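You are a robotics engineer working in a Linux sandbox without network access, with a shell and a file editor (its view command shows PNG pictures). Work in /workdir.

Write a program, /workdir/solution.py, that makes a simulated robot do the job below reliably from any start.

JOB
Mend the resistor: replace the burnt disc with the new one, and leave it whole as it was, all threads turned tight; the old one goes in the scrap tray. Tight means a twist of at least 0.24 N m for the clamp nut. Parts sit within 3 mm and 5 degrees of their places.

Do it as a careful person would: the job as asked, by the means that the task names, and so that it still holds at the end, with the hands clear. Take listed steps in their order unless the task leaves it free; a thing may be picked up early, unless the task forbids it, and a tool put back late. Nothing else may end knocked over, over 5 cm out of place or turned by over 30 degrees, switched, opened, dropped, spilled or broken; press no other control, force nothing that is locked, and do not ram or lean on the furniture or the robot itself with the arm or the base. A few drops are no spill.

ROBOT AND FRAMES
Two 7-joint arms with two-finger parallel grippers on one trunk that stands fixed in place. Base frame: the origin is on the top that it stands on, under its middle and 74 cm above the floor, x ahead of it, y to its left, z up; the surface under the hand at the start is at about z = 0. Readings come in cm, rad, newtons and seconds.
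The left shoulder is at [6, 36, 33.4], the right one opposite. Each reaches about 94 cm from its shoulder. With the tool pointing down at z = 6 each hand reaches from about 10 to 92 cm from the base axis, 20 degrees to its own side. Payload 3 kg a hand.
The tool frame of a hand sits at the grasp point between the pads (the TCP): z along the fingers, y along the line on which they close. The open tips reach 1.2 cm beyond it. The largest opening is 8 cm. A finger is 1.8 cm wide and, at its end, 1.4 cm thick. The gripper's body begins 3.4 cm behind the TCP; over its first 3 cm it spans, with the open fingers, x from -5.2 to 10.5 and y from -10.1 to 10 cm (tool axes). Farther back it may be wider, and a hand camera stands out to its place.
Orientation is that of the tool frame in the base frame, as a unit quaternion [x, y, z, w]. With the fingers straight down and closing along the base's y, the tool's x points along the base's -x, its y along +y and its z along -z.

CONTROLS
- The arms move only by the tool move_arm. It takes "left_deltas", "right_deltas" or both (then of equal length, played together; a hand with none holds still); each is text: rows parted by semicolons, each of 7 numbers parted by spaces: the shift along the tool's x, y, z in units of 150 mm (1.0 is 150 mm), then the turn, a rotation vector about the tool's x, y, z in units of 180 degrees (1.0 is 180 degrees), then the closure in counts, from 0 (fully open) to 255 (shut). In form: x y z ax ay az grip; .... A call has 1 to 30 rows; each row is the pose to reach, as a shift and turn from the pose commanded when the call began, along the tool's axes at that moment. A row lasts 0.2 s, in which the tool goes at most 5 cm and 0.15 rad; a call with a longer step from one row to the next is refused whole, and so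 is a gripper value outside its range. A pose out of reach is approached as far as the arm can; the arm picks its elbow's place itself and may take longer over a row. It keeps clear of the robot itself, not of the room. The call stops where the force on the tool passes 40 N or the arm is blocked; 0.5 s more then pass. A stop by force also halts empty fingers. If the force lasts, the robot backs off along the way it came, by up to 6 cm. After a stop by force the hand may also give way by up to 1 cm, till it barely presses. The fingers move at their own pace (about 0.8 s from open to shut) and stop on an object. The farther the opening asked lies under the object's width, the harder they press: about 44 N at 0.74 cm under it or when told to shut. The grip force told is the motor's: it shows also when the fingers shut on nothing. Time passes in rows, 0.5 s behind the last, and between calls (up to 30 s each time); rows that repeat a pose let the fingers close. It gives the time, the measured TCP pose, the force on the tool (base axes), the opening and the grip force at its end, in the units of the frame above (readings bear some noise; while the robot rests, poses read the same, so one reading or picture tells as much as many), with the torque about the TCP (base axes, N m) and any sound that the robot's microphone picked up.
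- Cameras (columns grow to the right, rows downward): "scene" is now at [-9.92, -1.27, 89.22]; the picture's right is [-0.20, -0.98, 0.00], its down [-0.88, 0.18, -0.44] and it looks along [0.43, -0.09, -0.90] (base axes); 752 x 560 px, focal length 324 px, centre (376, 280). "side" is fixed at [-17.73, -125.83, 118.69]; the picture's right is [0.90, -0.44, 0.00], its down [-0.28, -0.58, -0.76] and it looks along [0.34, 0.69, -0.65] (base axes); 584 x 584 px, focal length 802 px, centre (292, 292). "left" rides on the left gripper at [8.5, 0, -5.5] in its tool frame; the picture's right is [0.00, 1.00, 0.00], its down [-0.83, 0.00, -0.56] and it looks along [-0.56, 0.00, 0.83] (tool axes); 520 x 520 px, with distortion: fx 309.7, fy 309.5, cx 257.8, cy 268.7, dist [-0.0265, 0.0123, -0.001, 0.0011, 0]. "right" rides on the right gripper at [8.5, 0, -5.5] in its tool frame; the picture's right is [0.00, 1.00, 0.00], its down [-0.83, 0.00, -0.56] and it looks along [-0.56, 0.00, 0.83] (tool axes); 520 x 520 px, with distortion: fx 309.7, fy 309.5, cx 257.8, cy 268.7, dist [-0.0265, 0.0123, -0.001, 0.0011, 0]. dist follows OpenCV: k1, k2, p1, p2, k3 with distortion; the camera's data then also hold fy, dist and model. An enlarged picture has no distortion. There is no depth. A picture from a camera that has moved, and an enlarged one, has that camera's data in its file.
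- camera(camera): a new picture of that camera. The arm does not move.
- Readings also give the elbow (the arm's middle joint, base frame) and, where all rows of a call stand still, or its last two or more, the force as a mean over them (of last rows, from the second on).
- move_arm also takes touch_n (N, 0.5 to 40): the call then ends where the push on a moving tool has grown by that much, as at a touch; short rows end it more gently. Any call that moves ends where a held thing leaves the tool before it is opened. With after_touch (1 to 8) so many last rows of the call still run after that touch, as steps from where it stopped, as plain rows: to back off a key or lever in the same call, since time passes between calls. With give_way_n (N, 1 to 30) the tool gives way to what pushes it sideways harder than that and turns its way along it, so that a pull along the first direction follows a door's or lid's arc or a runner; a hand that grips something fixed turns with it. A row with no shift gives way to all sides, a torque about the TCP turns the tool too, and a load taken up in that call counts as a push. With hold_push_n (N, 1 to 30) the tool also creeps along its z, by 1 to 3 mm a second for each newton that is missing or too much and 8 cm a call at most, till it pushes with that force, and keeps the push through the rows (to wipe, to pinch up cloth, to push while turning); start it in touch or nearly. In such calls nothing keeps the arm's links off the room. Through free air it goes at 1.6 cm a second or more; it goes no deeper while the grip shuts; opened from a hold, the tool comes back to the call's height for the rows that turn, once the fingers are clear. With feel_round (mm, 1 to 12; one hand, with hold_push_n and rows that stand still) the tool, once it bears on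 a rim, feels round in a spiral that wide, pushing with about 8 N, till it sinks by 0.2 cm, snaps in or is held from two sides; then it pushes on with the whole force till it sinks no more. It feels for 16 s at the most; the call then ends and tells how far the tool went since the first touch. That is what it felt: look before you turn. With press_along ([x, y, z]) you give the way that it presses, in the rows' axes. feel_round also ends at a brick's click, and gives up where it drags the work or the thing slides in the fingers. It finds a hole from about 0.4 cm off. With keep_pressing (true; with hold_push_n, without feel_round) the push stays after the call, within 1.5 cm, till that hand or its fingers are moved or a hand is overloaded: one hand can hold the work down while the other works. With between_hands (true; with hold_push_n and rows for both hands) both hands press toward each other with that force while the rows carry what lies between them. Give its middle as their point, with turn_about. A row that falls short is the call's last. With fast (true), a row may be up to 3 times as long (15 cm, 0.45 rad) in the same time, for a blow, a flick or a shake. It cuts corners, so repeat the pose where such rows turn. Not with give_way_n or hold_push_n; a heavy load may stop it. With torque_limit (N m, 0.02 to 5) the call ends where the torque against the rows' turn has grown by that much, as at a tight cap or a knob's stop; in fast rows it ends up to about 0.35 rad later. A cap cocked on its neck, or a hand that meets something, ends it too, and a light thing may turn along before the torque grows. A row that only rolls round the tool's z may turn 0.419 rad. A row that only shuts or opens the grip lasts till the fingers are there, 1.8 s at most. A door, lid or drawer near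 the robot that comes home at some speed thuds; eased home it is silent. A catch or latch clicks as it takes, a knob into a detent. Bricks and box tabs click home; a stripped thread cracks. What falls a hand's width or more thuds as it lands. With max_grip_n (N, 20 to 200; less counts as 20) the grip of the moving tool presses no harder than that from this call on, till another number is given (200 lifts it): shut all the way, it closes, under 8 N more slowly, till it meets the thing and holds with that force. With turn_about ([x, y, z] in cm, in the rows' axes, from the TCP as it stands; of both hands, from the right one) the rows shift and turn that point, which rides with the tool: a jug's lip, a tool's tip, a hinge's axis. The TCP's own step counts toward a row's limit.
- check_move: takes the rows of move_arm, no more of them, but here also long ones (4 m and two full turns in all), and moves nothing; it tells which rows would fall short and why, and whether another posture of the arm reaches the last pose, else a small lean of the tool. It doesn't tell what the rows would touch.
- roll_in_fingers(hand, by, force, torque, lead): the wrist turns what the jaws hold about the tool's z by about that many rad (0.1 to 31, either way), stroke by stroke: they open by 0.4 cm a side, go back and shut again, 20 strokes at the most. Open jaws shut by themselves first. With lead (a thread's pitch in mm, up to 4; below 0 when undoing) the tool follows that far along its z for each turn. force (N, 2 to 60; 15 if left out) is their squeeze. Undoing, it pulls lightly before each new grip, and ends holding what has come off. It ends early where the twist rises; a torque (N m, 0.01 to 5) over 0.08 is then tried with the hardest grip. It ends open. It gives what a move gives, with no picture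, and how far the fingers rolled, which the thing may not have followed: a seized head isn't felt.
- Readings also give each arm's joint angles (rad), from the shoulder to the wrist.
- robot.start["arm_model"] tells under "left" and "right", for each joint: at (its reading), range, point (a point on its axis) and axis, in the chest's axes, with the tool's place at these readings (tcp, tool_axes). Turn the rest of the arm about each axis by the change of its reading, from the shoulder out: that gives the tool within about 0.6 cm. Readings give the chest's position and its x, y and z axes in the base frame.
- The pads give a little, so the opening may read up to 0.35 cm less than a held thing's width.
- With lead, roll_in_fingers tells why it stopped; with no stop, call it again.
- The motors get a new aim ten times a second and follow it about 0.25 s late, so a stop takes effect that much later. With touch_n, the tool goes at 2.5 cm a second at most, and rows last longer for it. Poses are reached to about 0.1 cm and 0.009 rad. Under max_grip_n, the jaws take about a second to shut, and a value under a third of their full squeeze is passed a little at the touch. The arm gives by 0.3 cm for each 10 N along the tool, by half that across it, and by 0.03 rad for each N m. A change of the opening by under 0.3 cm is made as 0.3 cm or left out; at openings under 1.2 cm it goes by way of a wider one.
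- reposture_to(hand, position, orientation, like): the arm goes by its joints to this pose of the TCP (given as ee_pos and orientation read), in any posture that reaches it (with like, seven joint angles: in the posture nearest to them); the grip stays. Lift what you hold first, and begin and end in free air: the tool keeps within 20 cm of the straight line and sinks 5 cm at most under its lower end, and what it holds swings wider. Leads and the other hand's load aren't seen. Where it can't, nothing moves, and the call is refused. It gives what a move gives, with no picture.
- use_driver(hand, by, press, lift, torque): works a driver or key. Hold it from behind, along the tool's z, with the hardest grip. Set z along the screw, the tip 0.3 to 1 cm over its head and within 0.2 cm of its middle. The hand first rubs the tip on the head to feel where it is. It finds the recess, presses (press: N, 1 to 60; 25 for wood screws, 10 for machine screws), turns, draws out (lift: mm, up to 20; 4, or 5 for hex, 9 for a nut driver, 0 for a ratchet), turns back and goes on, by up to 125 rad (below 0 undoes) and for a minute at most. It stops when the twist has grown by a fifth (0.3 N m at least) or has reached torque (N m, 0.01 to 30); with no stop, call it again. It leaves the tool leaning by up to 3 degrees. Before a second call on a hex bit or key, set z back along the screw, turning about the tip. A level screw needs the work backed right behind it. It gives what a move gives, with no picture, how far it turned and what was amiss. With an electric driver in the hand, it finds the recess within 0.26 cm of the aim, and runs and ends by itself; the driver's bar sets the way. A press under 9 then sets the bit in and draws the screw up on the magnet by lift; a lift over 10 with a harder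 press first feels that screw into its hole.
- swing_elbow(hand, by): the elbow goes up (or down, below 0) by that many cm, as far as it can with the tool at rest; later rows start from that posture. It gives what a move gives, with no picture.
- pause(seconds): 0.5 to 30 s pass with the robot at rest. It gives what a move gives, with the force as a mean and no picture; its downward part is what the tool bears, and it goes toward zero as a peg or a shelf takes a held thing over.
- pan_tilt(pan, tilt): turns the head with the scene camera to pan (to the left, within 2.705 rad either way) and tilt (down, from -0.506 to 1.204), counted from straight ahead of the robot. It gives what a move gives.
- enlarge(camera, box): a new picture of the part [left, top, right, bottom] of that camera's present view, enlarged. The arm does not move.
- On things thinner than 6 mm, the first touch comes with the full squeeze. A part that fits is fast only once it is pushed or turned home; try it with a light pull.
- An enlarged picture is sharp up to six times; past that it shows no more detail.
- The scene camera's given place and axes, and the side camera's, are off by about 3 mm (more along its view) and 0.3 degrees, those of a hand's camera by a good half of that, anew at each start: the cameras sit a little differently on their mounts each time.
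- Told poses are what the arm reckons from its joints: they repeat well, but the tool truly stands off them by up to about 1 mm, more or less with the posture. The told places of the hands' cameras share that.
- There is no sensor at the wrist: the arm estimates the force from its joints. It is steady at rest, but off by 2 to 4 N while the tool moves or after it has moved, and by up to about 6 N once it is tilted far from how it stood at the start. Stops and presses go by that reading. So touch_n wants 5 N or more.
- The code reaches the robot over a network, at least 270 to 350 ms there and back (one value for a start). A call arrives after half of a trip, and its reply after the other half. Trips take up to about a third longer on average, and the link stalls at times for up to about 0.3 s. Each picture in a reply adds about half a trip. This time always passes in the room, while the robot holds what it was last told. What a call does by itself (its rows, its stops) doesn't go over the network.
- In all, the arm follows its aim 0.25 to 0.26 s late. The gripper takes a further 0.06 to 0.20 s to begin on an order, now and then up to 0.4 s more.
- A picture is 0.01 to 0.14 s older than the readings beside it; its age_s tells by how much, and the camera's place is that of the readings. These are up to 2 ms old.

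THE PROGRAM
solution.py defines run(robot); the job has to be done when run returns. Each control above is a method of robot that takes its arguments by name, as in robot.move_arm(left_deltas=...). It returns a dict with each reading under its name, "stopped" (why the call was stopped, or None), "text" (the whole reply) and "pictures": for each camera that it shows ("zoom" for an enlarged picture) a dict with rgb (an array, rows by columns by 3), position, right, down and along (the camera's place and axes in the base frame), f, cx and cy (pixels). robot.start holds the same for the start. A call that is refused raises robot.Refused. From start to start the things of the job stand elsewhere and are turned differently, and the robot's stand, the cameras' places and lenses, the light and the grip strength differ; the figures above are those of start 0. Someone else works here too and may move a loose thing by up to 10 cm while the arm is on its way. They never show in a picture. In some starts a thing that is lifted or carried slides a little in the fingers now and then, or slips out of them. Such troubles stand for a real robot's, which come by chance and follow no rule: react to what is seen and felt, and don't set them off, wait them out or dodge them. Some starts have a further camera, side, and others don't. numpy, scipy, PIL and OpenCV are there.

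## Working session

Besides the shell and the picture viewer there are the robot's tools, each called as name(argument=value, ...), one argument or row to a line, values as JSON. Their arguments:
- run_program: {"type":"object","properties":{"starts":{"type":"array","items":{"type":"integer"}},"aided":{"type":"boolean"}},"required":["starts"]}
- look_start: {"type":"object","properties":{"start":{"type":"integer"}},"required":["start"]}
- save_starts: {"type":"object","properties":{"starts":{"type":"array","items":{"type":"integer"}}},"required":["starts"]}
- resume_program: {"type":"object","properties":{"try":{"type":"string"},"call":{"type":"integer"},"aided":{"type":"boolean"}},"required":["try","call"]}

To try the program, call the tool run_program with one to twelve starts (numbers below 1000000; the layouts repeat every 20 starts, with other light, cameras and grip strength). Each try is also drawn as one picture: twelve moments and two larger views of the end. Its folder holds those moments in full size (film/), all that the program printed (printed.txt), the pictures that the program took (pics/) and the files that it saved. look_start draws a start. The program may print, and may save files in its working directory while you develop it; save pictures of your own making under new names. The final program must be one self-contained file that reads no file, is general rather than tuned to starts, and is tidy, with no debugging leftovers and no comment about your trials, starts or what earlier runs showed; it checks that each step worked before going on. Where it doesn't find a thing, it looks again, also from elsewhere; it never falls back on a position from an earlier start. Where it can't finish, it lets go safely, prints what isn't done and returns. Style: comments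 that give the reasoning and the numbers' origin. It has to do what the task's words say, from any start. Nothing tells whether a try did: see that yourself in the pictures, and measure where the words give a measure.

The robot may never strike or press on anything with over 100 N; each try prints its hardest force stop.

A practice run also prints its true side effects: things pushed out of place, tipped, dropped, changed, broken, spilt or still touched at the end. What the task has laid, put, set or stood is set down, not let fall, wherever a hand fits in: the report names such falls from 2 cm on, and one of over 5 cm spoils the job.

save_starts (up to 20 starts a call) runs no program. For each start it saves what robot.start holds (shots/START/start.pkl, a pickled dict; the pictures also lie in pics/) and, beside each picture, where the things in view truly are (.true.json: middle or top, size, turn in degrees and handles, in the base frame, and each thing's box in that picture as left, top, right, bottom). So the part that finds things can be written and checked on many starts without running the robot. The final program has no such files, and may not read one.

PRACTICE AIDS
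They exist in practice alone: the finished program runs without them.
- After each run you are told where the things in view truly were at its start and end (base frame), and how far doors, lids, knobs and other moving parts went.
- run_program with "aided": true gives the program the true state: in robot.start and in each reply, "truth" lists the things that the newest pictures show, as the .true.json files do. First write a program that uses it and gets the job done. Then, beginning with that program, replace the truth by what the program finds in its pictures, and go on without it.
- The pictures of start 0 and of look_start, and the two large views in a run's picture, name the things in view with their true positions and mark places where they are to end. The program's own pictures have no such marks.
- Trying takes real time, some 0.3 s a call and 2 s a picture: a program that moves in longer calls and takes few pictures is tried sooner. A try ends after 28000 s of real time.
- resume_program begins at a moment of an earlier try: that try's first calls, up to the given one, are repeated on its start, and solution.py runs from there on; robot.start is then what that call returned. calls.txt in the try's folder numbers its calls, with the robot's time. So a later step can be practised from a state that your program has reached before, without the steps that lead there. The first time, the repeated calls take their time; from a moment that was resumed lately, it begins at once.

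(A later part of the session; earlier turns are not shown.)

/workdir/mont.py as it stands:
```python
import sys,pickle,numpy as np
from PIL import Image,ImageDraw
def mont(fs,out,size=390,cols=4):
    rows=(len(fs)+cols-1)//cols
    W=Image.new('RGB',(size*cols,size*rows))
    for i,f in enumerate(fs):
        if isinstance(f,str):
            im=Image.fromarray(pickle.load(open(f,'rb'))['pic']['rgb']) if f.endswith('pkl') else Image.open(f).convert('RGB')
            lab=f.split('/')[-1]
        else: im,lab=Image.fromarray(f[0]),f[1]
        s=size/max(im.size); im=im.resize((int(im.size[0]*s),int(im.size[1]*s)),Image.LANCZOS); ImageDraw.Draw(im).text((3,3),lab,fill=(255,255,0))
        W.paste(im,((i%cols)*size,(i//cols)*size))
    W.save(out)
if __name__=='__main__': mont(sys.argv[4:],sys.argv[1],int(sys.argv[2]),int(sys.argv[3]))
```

View /workdir/start0/pics/000_scene.png

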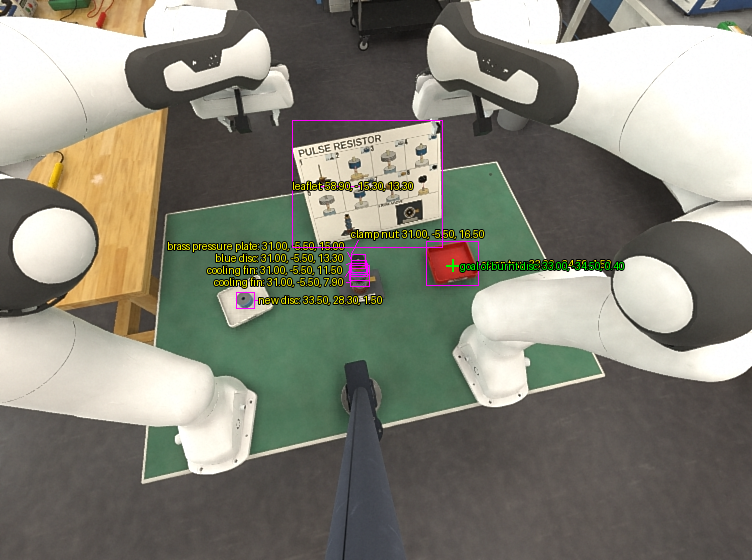

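View /workdir/start0/pics/000_side.png

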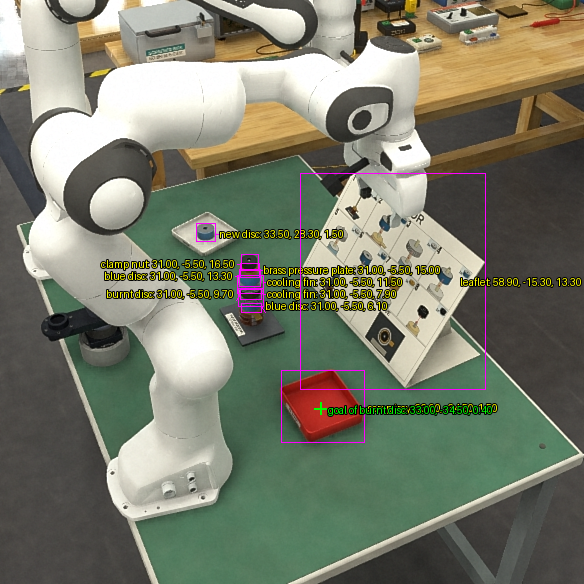

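```bash
cd /workdir && python3 mont.py tmp/a.png 500 4 $(for i in 0 1 2 3 4 5 6 7 8 9 10 11; do echo shots/$i/pics/000_scene.png; done) && python3 - <<'E'
import pickle,json
for i in range(20):
    d=pickle.load(open(f'shots/{i}/start.pkl','rb'))
    T=json.load(open(f'shots/{i}/pics/000_scene.true.json'))['things']
    s=''
    for n in ['resistor foot','scrap tray','spares dish','new disc','leaflet']:
        for t in T:
            if t['name']==n: s+=' %s %s y%s |'%(n.split()[-1],t.get('centre'),t.get('yaw'))
    print(i,d.get('head pan, tilt'),s)
print(d.keys())
print(d['text'])
print(d['arm_model'])
print([ (t['name'],t.get('size')) for t in T])
E
```

```text
0 [-0.206, 1.114]  tray [33.0, -34.5, 1.5] y-90.0 | disc [33.5, 28.3, 1.5] y18.0 | leaflet [58.9, -15.3, 13.3] y-86.0 |
1 [-0.375, 1.138]  tray [33.0, -39.5, 1.5] y-90.0 | disc [20.8, 7.2, 1.5] y-10.0 | leaflet [54.8, -6.7, 13.3] y-91.0 |
2 [-0.29, 1.133]  tray [28.0, -34.5, 1.5] y-90.0 | disc [19.2, 22.8, 1.5] y30.0 | leaflet [52.5, -15.7, 13.3] y-76.0 |
3 [-0.194, 1.093]  foot [31.0, -5.5, 8.5] y-90.0 | tray [33.0, -34.5, 1.5] y-90.0 | disc [22.0, 13.3, 1.5] y-30.0 | leaflet [56.2, -4.7, 13.3] y-94.0 |
4 [-0.136, 1.134]  tray [33.0, -29.5, 1.5] y-90.0 | disc [26.2, 24.8, 1.5] y-33.0 | leaflet [55.8, 1.8, 13.3] y-86.0 |
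5 [-0.082, 1.114]  tray [33.0, -29.5, 1.5] y-90.0 | disc [27.9, 29.7, 1.5] y11.0 | leaflet [57.2, -1.4, 13.3] y-79.0 |
6 [-0.152, 1.031]  dish [42.2, 25.6, 0.8] y-56.0 | disc [42.2, 25.6, 1.5] y34.0 | leaflet [55.5, -7.3, 13.3] y-97.0 |
7 [-0.098, 1.166]  tray [28.0, -29.5, 1.5] y-90.0 | disc [23.2, 16.5, 1.5] y-25.0 | leaflet [51.6, -3.3, 13.3] y-105.0 |
8 [-0.276, 1.07]  dish [25.9, 23.1, 0.8] y-78.0 | disc [25.9, 23.1, 1.5] y12.0 | leaflet [56.3, 3.8, 13.3] y-93.0 |
9 [-0.003, 1.08]  disc [26.5, 19.7, 1.5] y-20.0 | leaflet [49.9, -11.1, 13.3] y-89.0 |
10 [0.061, 1.124]  disc [22.3, 28.9, 1.5] y-30.0 | leaflet [57.8, 4.7, 13.3] y-83.0 |
11 [-0.14, 1.152]  tray [33.0, -34.5, 1.5] y-90.0 | disc [19.9, 21.0, 1.5] y-28.0 | leaflet [54.9, -16.6, 13.3] y-100.0 |
12 [-0.208, 1.021]  foot [31.0, -5.5, 8.5] y-90.0 | tray [33.0, -34.5, 1.5] y-90.0 | dish [35.1, 17.8, 0.8] y-76.0 | disc [35.1, 17.8, 1.5] y14.0 | leaflet [59.5, -10.2, 13.3] y-94.0 |
13 [-0.014, 1.147]  dish [34.8, 36.5, 0.8] y-91.0 | disc [34.8, 36.5, 1.5] y-1.0 | leaflet [52.6, -1.1, 13.3] y-97.0 |
14 [-0.161, 1.159]  disc [22.6, 25.6, 1.5] y32.0 | leaflet [54.6, -0.1, 13.3] y-78.0 |
15 [-0.026, 1.098]  tray [33.0, -29.5, 1.5] y-90.0 | dish [41.3, 26.5, 0.8] y-91.0 | disc [41.3, 26.5, 1.5] y-1.0 | leaflet [61.9, -7.2, 13.3] y-89.0 |
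16 [-0.126, 1.047]  foot [31.0, -5.5, 8.5] y-90.0 | tray [33.0, -34.5, 1.5] y-90.0 | dish [30.1, 22.1, 0.8] y-59.0 | disc [30.1, 22.1, 1.5] y31.0 | leaflet [59.5, -9.2, 13.3] y-91.0 |
17 [-0.204, 1.131]  foot [31.0, -5.5, 8.5] y-90.0 | tray [33.0, -34.5, 1.5] y-90.0 | disc [27.3, 23.6, 1.5] y-3.0 | leaflet [54.1, -11.7, 13.3] y-90.0 |
18 [0.141, 1.14]  tray [33.0, -29.5, 1.5] y-90.0 | disc [23.8, 30.2, 1.5] y32.0 | leaflet [56.8, 3.8, 13.3] y-93.0 |
19 [0.086, 1.204]  dish [23.0, 32.2, 0.8] y-122.0 | disc [23.0, 32.2, 1.5] y-32.0 | leaflet [51.5, 6.4, 13.3] y-90.0 |
dict_keys(['stopped', 'text', 't', 'left_ee_pos', 'left_orientation', 'left_force', 'left_ft_torque', 'left_gripper_width', 'left_finger_force', 'left_joint angles', 'left_elbow', 'right_ee_pos', 'right_orientation', 'right_force', 'right_ft_torque', 'right_gripper_width', 'right_finger_force', 'right_joint angles', 'right_elbow', 'chest position', 'chest axes', 'head pan, tilt', 'pictures', 'arm_model'])
t: 0.0
left_ee_pos: [44.66, 25.82, 34.66]
left_orientation: [0.0, 1.0, 0.0, 0.0]
left_force: [-0.1, 0.0, 0.0]
left_ft_torque: [-0.01, -0.01, 0.02]
left_gripper_width: 8.0
left_finger_force: 0.2
left_joint angles: [0.15, -0.468, 0.099, 2.505, 0.051, 1.105, 0.216]
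left_elbow: [-1.0, 36.2, 65.31]
right_ee_pos: [48.12, -6.24, 39.22]
right_orientation: [0.0, 1.0, 0.0, 0.0]
right_force: [0.2, 0.1, 0.0]
right_ft_torque: [0.0, 0.01, 0.0]
right_gripper_width: 8.0
right_finger_force: 0.0
right_joint angles: [0.524, -0.134, 0.087, 2.066, 0.012, 1.21, 0.606]
right_elbow: [9.0, -33.4, 65.81]
chest position: [0.01, -0.01, 33.39]
chest axes: [[1.0, 0.0, 0.0], [0.0, 1.0, 0.0], [0.0, 0.0, 1.0]]
head pan, tilt: [0.086, 1.204]
{'left': {'at': [0.14923, -0.46757, 0.09931, 2.50402, 0.05027, 1.10392, 0.21607], 'range': [[-2.86234, 2.86234], [-1.72788, 1.72788], [-2.86234, 2.86234], [0.10472, 3.03687], [-2.86234, 2.86234], [-0.57596, 3.12414], [-3.64774, 2.07694]], 'point': [[6.0, 36.0, 0.0], [6.0, 36.0, 0.0], [-8.08, 38.12, 28.21], [-0.96, 36.22, 31.91], [36.07, 27.69, 21.97], [36.07, 27.69, 21.97], [44.66, 25.81, 11.27]], 'axis': [[0.0, 0.0, -1.0], [0.1487, 0.9889, 0.0], [0.4457, -0.067, -0.8927], [0.2355, 0.9708, 0.0447], [-0.8722, 0.1909, 0.4504], [0.2137, 0.9769, -0.0001], [0.0004, 0.0, 1.0]], 'slides': [False, False, False, False, False, False, False], 'tcp': [44.66, 25.81, 1.27], 'tool_axes': [[-1.0, -0.0007, 0.0004], [-0.0007, 1.0, 0.0], [-0.0004, 0.0, -1.0]]}, 'right': {'at': [0.5243, -0.13456, 0.08639, 2.06664, 0.01222, 1.20969, 0.60598], 'range': [[-2.86234, 2.86234], [-1.72788, 1.72788], [-2.86234, 2.86234], [0.10472, 3.03687], [-2.86234, 2.86234], [-0.57596, 3.12414], [-3.64774, 2.07694]], 'point': [[6.0, -36.0, 0.0], [6.0, -36.0, 0.0], [2.33, -38.12, 31.32], [9.02, -33.43, 32.42], [40.89, -11.24, 26.54], [40.89, -11.24, 26.54], [48.12, -6.23, 15.84]], 'axis': [[0.0, 0.0, 1.0], [-0.5007, 0.8656, 0.0], [-0.1162, -0.0672, 0.991], [-0.5728, 0.8196, -0.0116], [0.7689, 0.5324, -0.3539], [-0.5693, 0.8221, -0.0001], [-0.0005, -0.0005, -1.0]], 'slides':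 [False, False, False, False, False, False, False], 'tcp': [48.12, -6.24, 5.84], 'tool_axes': [[-1.0, 0.0004, 0.0005], [0.0004, 1.0, -0.0005], [-0.0005, -0.0005, -1.0]]}}
[('blue disc', [4.4, 4.4, 2.2]), ('cooling fin', [5.4, 5.4, 1.4]), ('new disc', [4.4, 4.4, 2.2]), ('cooling fin', [5.4, 5.4, 1.4]), ('blue disc', [4.4, 4.4, 2.2]), ('brass pressure plate', [4.0, 3.8, 1.2]), ('clamp nut', [3.4, 3.2, 1.9]), ('burnt disc', [4.4, 4.4, 2.2]), ('pulse scrap', [12.4, 11.4]), ('leaflet', [42.0, 19.3, 26.5]), ('spares dish', [13.0, 12.0, 1.6])]
```

View /workdir/tmp/a.png

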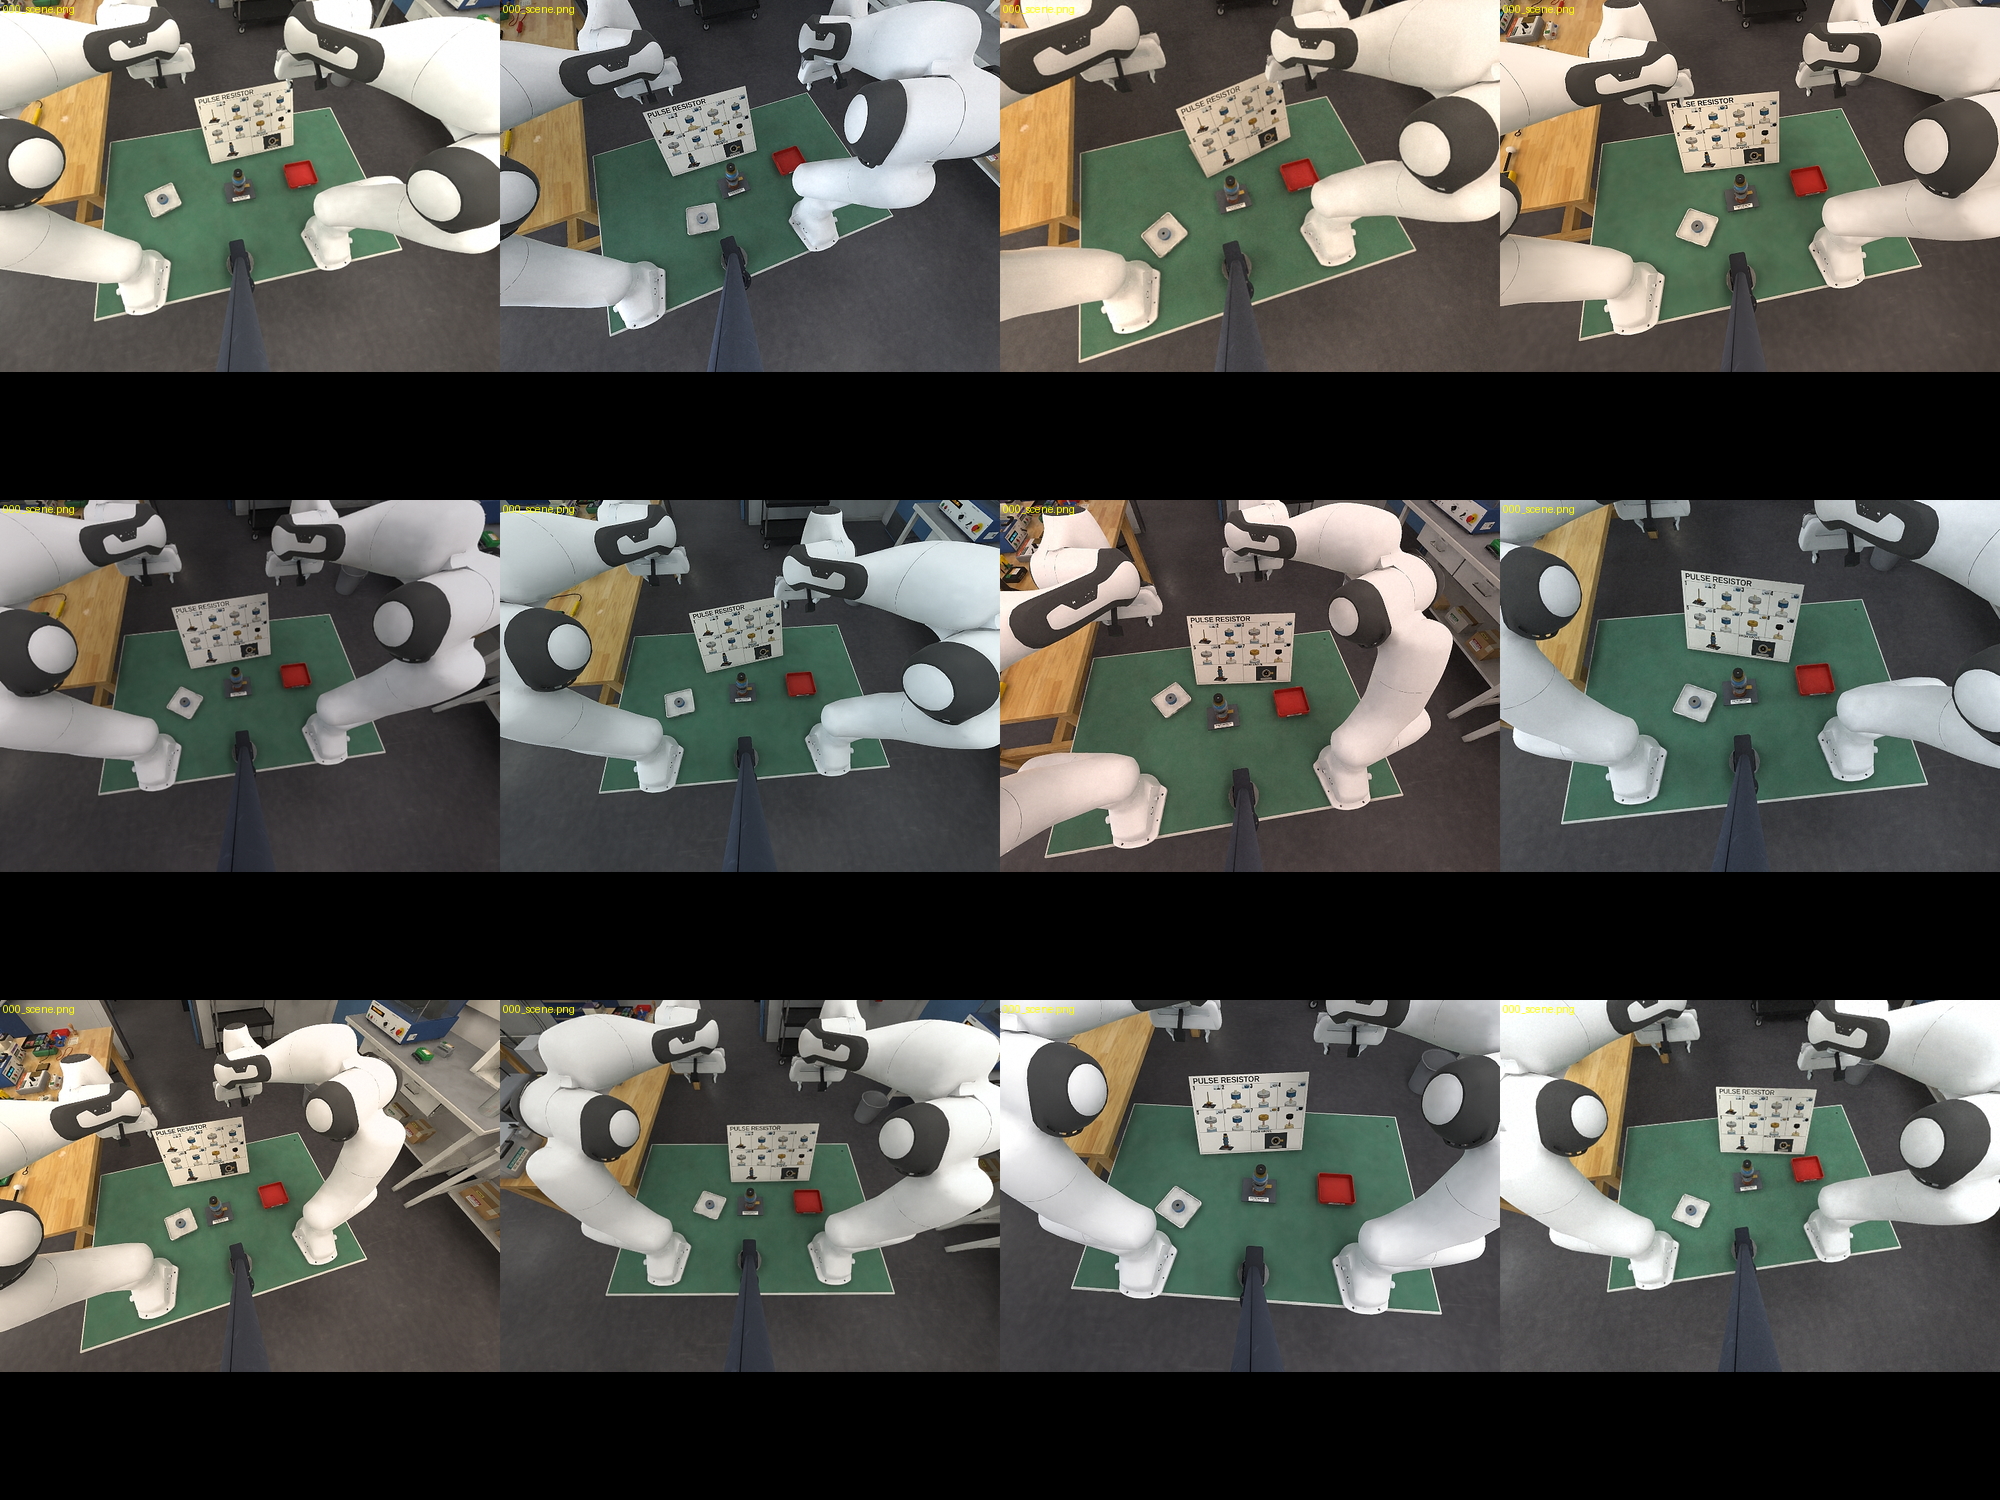

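```bash
cd /workdir && ls runs runs/001*/pics runs/002*/pics runs/006_start0 runs/006_start0/pics | head -120; cat runs/006_start0/calls.txt | head -30
```

```text
runs:
002_start0
003_start0
004_start0
005_start0
006_start0
007_start0
008_start0
009_start0
010_start0

runs/002_start0/pics:
000_left.json
000_left.png
000_right.json
000_right.png
000_scene.json
000_scene.png
000_side.json
000_side.png
001_zoom.json
001_zoom.png
002_zoom.json
002_zoom.png
003_zoom.json
003_zoom.png
007_zoom.json
007_zoom.png
010_zoom.json
010_zoom.png

runs/006_start0:
burnt_held.pkl
burnt_pre.pkl
burnt_see.pkl
calls.txt
disc_held.pkl
disc_pre.pkl
disc_put.pkl
disc_see.pkl
film
film.png
fin_held.pkl
fin_pre.pkl
fin_put.pkl
fin_see.pkl
nut_held.pkl
nut_put.pkl
pics
plate_held.pkl
plate_pre.pkl
plate_put.pkl
plate_see.pkl
printed.txt
rod0.pkl
solution.py

runs/006_start0/pics:
061_zoom.json
061_zoom.png
062_zoom.json
062_zoom.png
069_zoom.json
069_zoom.png
073_zoom.json
073_zoom.png
075_zoom.json
075_zoom.png
079_zoom.json
079_zoom.png
086_zoom.json
086_zoom.png
089_zoom.json
089_zoom.png
092_zoom.json
092_zoom.png
095_zoom.json
095_zoom.png
102_zoom.json
102_zoom.png
106_zoom.json
106_zoom.png
108_zoom.json
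108_zoom.png
111_zoom.json
111_zoom.png
112_side.json
112_side.png
119_zoom.json
119_zoom.png
123_zoom.json
123_zoom.png
125_zoom.json
125_zoom.png
129_zoom.json
129_zoom.png
130_side.json
130_side.png
1 3.3 s move_arm
2 5.7 s move_arm
3 10.1 s move_arm
4 10.5 s enlarge
5 14.3 s move_arm
6 14.7 s enlarge
7 18.5 s move_arm
8 18.8 s enlarge
9 20.5 s move_arm
10 21.5 s move_arm
11 23.3 s move_arm
12 24.7 s move_arm
13 26.3 s move_arm
14 27.7 s move_arm
15 29.2 s move_arm
16 30.6 s move_arm
17 32.1 s move_arm
18 32.4 s camera
19 35.9 s move_arm
20 39.7 s move_arm
21 43.5 s move_arm
22 47.4 s move_arm
23 51.1 s move_arm
24 55.0 s move_arm
25 58.9 s move_arm
26 62.8 s move_arm
27 66.7 s move_arm
28 70.6 s move_arm
29 74.5 s move_arm
30 78.5 s move_armls: cannot access 'runs/001*/pics': No such file or directory
```

```bash
cd /workdir && python3 mont.py tmp/a.png 660 3 runs/002_start0/pics/00[1237]_zoom.png runs/002_start0/pics/010_zoom.png runs/006_start0/pics/130_side.png && python3 mont.py tmp/b.png 390 5 runs/006_start0/*.pkl
```

```text
(no output)
```

View /workdir/tmp/a.png

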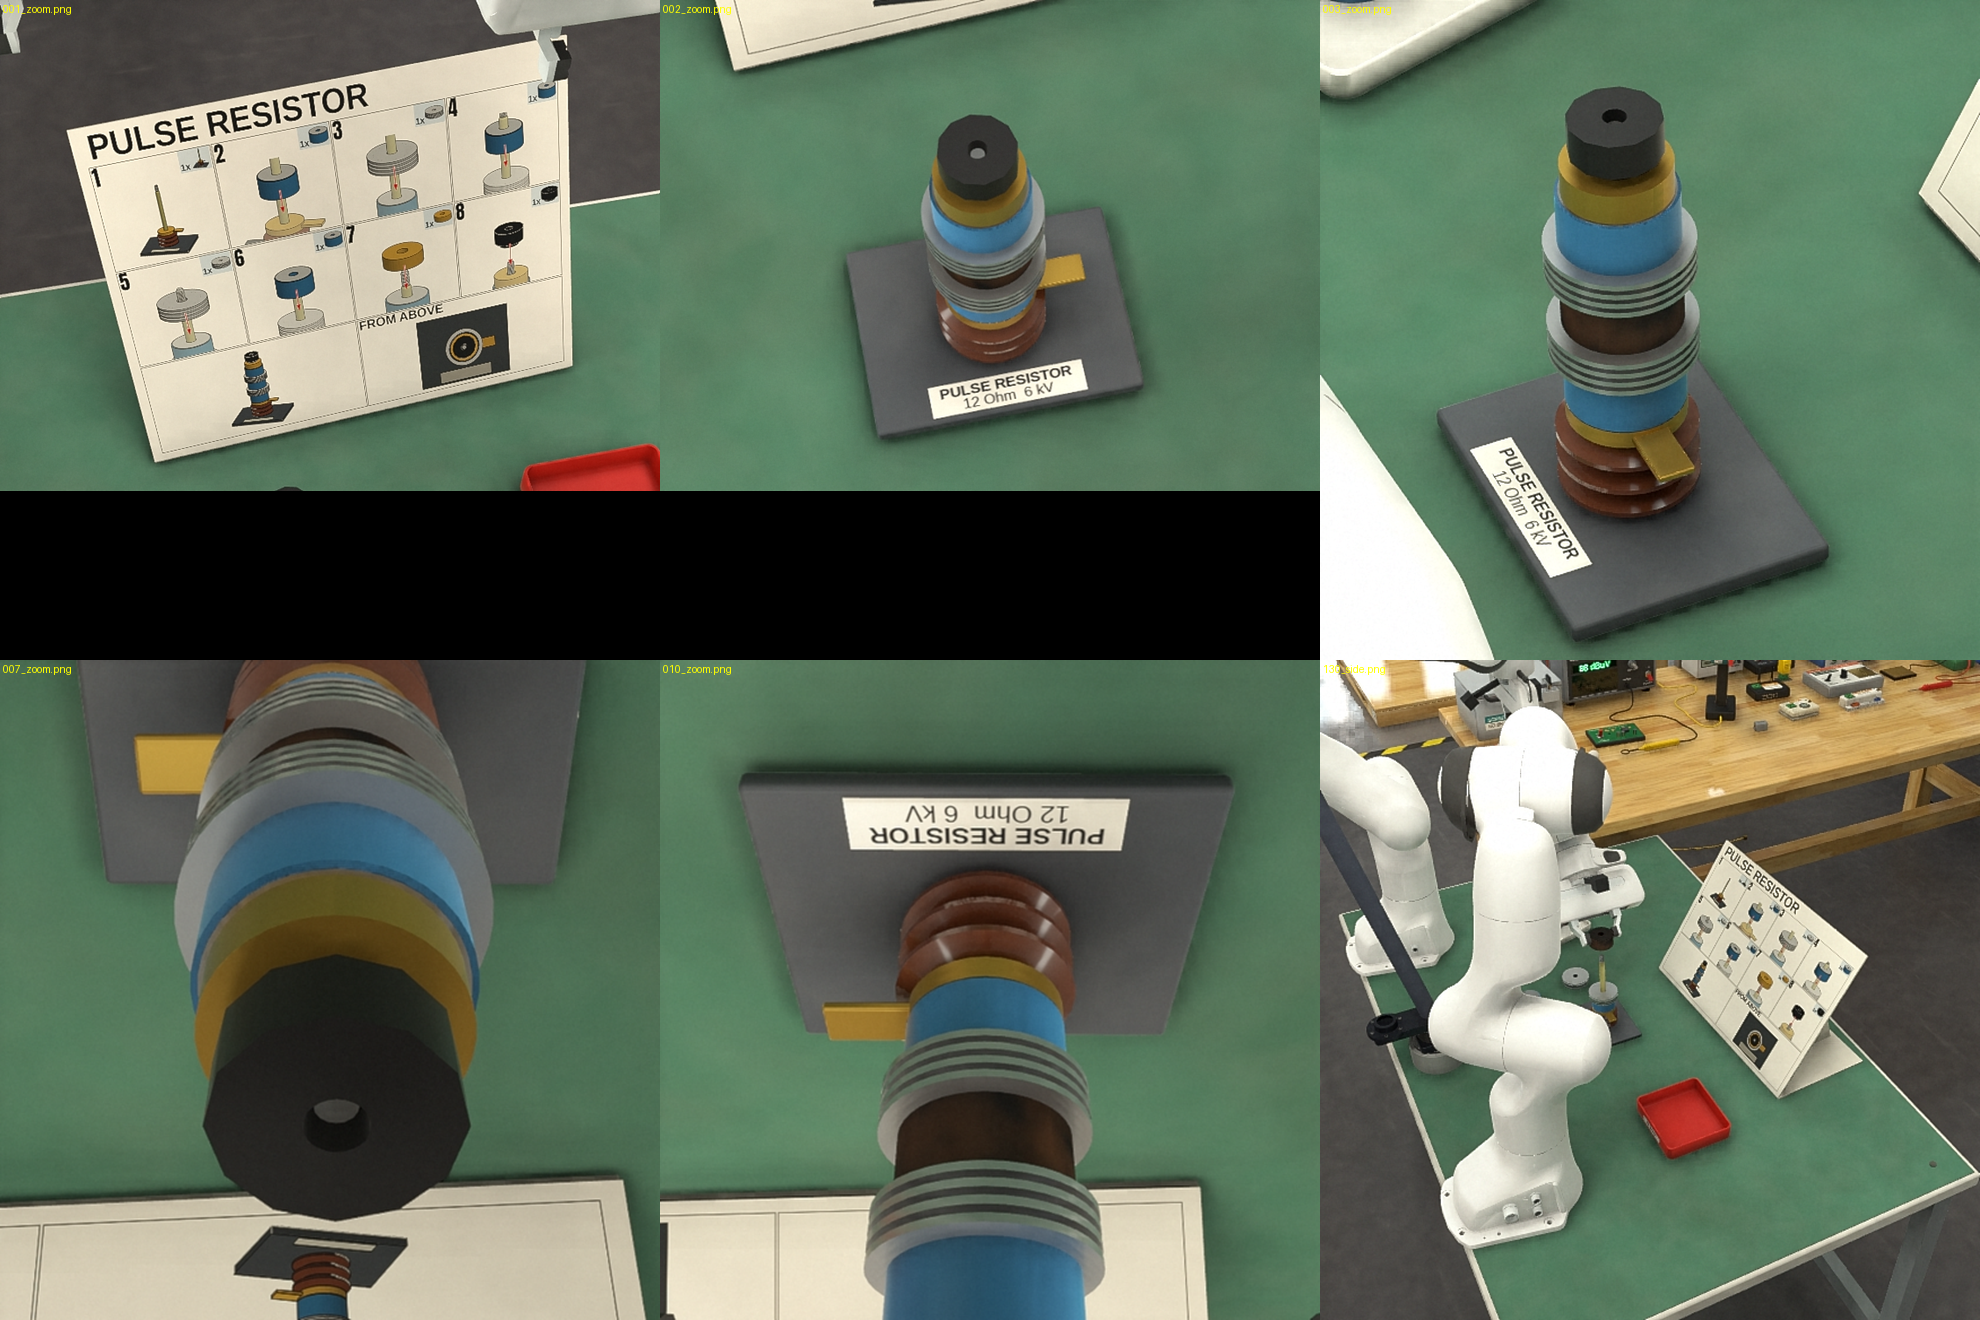

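View /workdir/tmp/b.png

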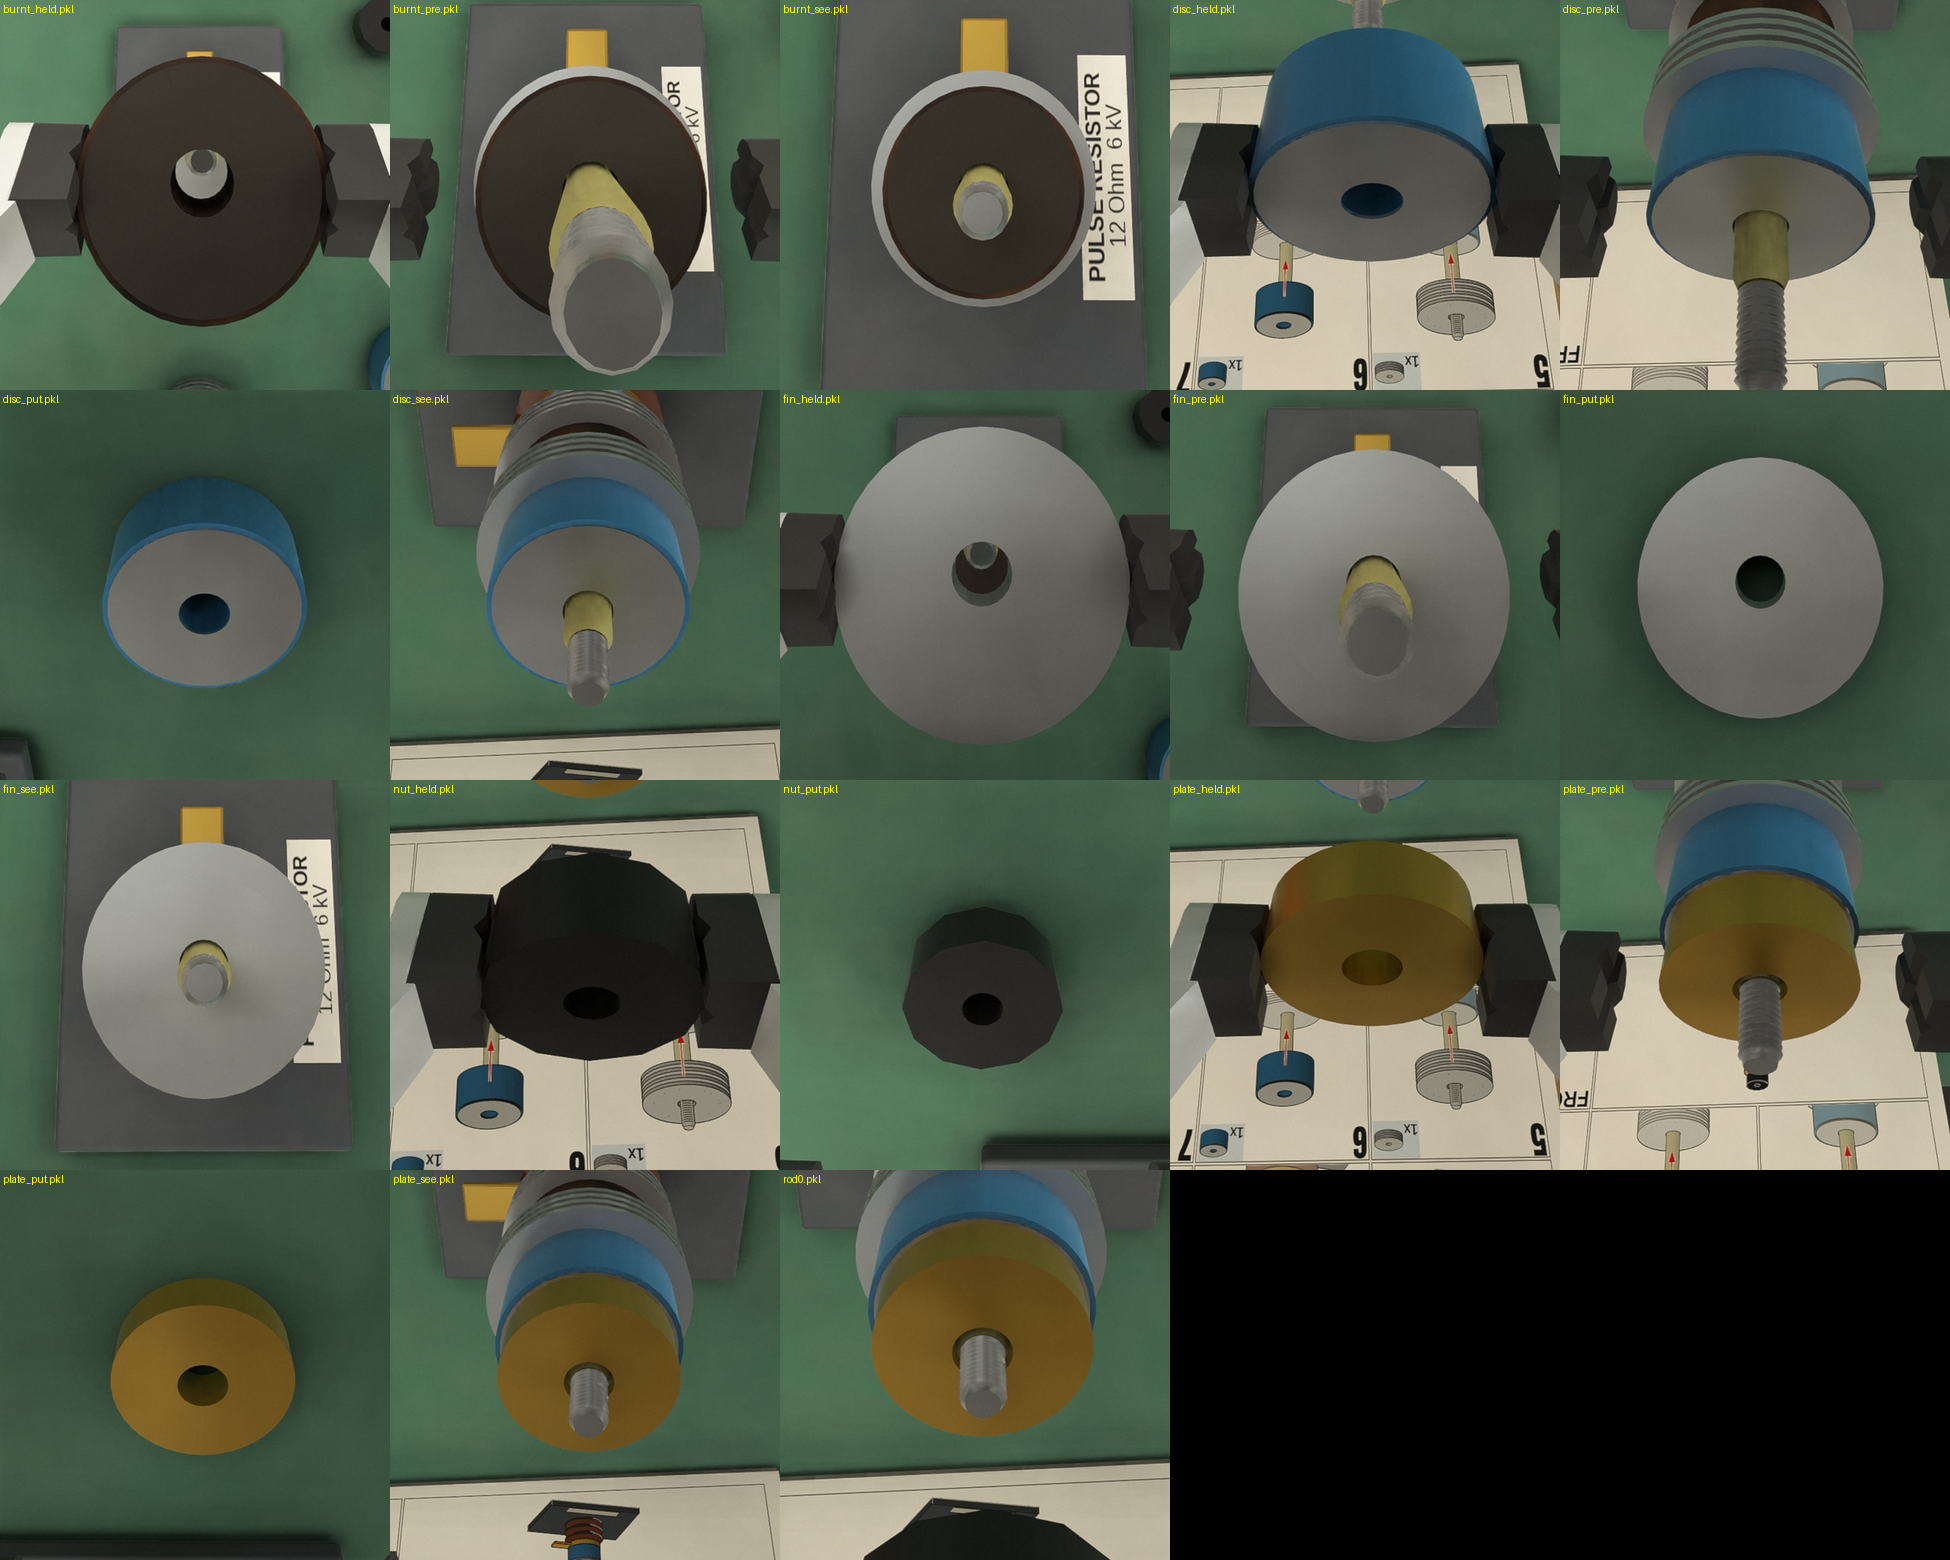

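```bash
cd /workdir && for r in 009 010; do echo == $r; sed -E 's/ q \[[^]]*\]//; s/ j \[[^]]*\]//' runs/${r}_start0/printed.txt | cut -c1-420 | tail -45; done
```

```text
== 009
back t 240.9 p [31.04, -5.44, 16.97] F [0.3, 0.1, -0.6] T [0.3, -0.05, 0.15] w 4.2 0.3 | None []
grip t 242.6 p [31.04, -5.47, 16.96] F [0.3, 0.0, -0.4] T [0.32, -0.05, 0.08] w 3.32 44.0 | None []
step t 244.0 p [31.04, -5.47, 16.96] F [-0.1, -1.0, -0.1] T [0.05, -0.16, 0.22] w 3.32 43.3 | None []
     clamp nut [31.1, -5.5, 16.5] 170.0 0
     resistor foot [31.1, -5.5, 8.5] -91.0 0
step t 245.8 p [31.04, -5.47, 16.96] F [0.3, 0.3, -0.2] T [0.19, 0.03, 0.21] w 3.32 43.8 | None []
     clamp nut [31.1, -5.5, 16.5] 161.0 0
     resistor foot [31.1, -5.5, 8.5] -91.0 0
step t 247.7 p [31.05, -5.46, 16.96] F [-1.6, -1.4, 2.4] T [0.17, -0.1, 0.39] w 3.32 43.4 | None []
     clamp nut [31.1, -5.4, 16.5] 151.0 0
     resistor foot [31.1, -5.4, 8.5] -91.0 0
step t 249.5 p [31.05, -5.46, 16.95] F [-0.5, 0.4, -0.4] T [0.23, -0.01, 0.36] w 3.3 43.4 | None []
     clamp nut [31.1, -5.4, 16.5] 144.0 0
     resistor foot [31.1, -5.4, 8.5] -91.0 0
step t 251.3 p [31.04, -5.44, 16.95] F [0.3, 2.7, -0.2] T [-0.06, -0.1, 0.05] w 3.2 38.5 | None []
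     clamp nut [31.1, -5.4, 16.5] 144.0 0
     resistor foot [31.1, -5.4, 8.5] -91.0 0
step t 253.2 p [31.04, -5.43, 16.95] F [-0.6, -0.5, 3.3] T [0.21, 0.07, 0.58] w 3.18 37.8 | None []
     clamp nut [31.1, -5.4, 16.5] 137.0 0
     resistor foot [31.1, -5.4, 8.5] -91.0 0
step t 255.0 p [31.04, -5.48, 16.95] F [0.6, 0.9, 1.0] T [-0.02, -0.11, 0.64] w 3.18 38.2 | None []
     clamp nut [31.1, -5.5, 16.5] 128.0 0
     resistor foot [31.1, -5.5, 8.5] -92.0 0
step t 256.8 p [31.05, -5.47, 16.95] F [-0.3, 0.9, 0.8] T [0.06, 0.08, 0.66] w 3.18 37.7 | None []
     clamp nut [31.1, -5.5, 16.5] 118.0 0
     resistor foot [31.1, -5.5, 8.5] -92.0 0
step t 258.7 p [30.97, -5.47, 16.93] F [-1.6, -2.2, 3.4] T [0.78, 0.28, 0.66] w 3.18 38.6 | None []
     clamp nut [31.0, -5.5, 16.5] 109.0 0
     resistor foot [31.0, -5.5, 8.5] -98.0 0
step t 260.6 p [30.98, -5.46, 16.93] F [-2.9, 0.7, 1.2] T [0.23, -0.13, 0.57] w 3.2 38.9 | None []
     clamp nut [31.0, -5.5, 16.5] 100.0 0
     resistor foot [31.0, -5.5, 8.5] -106.0 0
grip t 262.4 p [31.04, -5.45, 16.94] F [-0.2, 0.2, 0.1] T [0.12, -0.25, 0.15] w 4.2 0.1 | None []
     clamp nut [31.0, -5.5, 16.5] 100.0 0
     resistor foot [31.0, -5.5, 8.5] -106.0 0
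== 010
back t 240.9 p [31.04, -5.44, 16.97] F [0.3, 0.1, -0.6] T [0.3, -0.05, 0.15] w 4.2 0.3 | None []
roll t 256.8 p [31.1, -5.49, 16.96] F [-0.8, 1.8, -1.4] T [-0.03, -0.19, 0.16] w 5.22 0.1 | the twist at the wrist rose to the torque asked for ['fingers rolled: 0.559', 'strokes: 2', 'stopped: the twist at the wrist rose to the torque asked for']
   nut 151.0 [31.1, -5.5, 16.5] foot -91.0 rel 242.0
roll t 270.8 p [31.1, -5.5, 16.94] F [-0.8, 2.3, 0.4] T [-0.09, -0.26, 0.1] w 5.02 0.1 | the twist at the wrist rose to the torque asked for ['fingers rolled: 0.035', 'strokes: 2', 'stopped: the twist at the wrist rose to the torque asked for']
   nut 144.0 [31.1, -5.5, 16.5] foot -91.0 rel 235.0
grip t 272.7 p [31.1, -5.5, 16.94] F [0.2, 3.0, 0.4] T [0.12, -0.18, 0.1] w 3.24 44.1 | None []
step t 274.1 p [31.11, -5.52, 16.93] F [-5.5, -5.9, 19.9] T [0.11, 0.19, 0.65] w 3.22 44.0 | None []
   nut 136.0 [31.1, -5.5, 16.5] foot -91.0 rel 227.0
step t 276.1 p [31.1, -5.52, 16.93] F [-5.1, -6.9, 20.5] T [-0.1, -0.29, 0.66] w 3.22 44.4 | None []
   nut 126.0 [31.1, -5.5, 16.5] foot -91.0 rel 217.0
step t 278.1 p [31.09, -5.53, 16.91] F [-2.2, -4.9, 14.4] T [-0.1, -0.26, 0.54] w 3.22 44.4 | None []
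   nut 116.0 [31.1, -5.4, 16.5] foot -91.0 rel 207.0
step t 280.1 p [31.04, -5.48, 16.87] F [-4.4, -7.4, 20.9] T [0.27, 0.26, 0.89] w 3.22 44.3 | None []
   nut 106.0 [31.0, -5.4, 16.5] foot -91.0 rel 197.0
step t 282.1 p [30.97, -5.44, 16.87] F [-8.6, -5.0, 20.9] T [0.37, 0.32, 1.02] w 3.22 43.8 | None []
   nut 97.0 [31.0, -5.3, 16.5] foot -92.0 rel 189.0
step t 284.1 p [30.97, -5.41, 16.86] F [-7.3, -3.7, 21.7] T [0.34, 0.26, 0.96] w 3.24 44.0 | None []
   nut 88.0 [31.0, -5.3, 16.5] foot -93.0 rel 181.0
step t 286.2 p [31.0, -5.35, 16.82] F [-5.6, -2.0, 17.9] T [-0.25, -0.34, 0.79] w 3.28 44.3 | None []
   nut 81.0 [31.0, -5.3, 16.5] foot -93.0 rel 174.0
step t 288.1 p [31.0, -5.33, 16.78] F [-8.2, 0.8, 17.2] T [-0.24, -0.16, 0.22] w 3.32 44.5 | None []
   nut 71.0 [31.0, -5.3, 16.5] foot -93.0 rel 164.0
step t 290.2 p [31.0, -5.32, 16.78] F [-6.6, -0.8, 18.8] T [-0.13, -0.03, 0.51] w 3.32 43.7 | None []
   nut 61.0 [31.0, -5.3, 16.5] foot -93.0 rel 154.0
step t 292.3 p [31.0, -5.32, 16.77] F [-8.3, 2.1, 19.3] T [-0.09, -0.04, 0.52] w 3.32 44.2 | None []
   nut 51.0 [31.0, -5.3, 16.5] foot -93.0 rel 144.0
step t 294.5 p [30.99, -5.32, 16.77] F [-6.9, 0.4, 21.2] T [0.06, -0.07, 0.51] w 3.32 44.3 | None []
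   nut 41.0 [31.0, -5.3, 16.5] foot -93.0 rel 134.0
step t 296.6 p [31.0, -5.32, 16.77] F [-7.9, 1.6, 20.7] T [-0.09, 0.0, 0.5] w 3.32 44.0 | None []
   nut 31.0 [31.0, -5.3, 16.5] foot -93.0 rel 124.0
grip t 298.6 p [31.14, -5.5, 16.72] F [-3.2, -5.4, 19.0] T [0.27, 0.1, 0.23] w 4.16 0.1 | None []
   nut 31.0 [31.0, -5.3, 16.5] foot -93.0 rel 124.0
```

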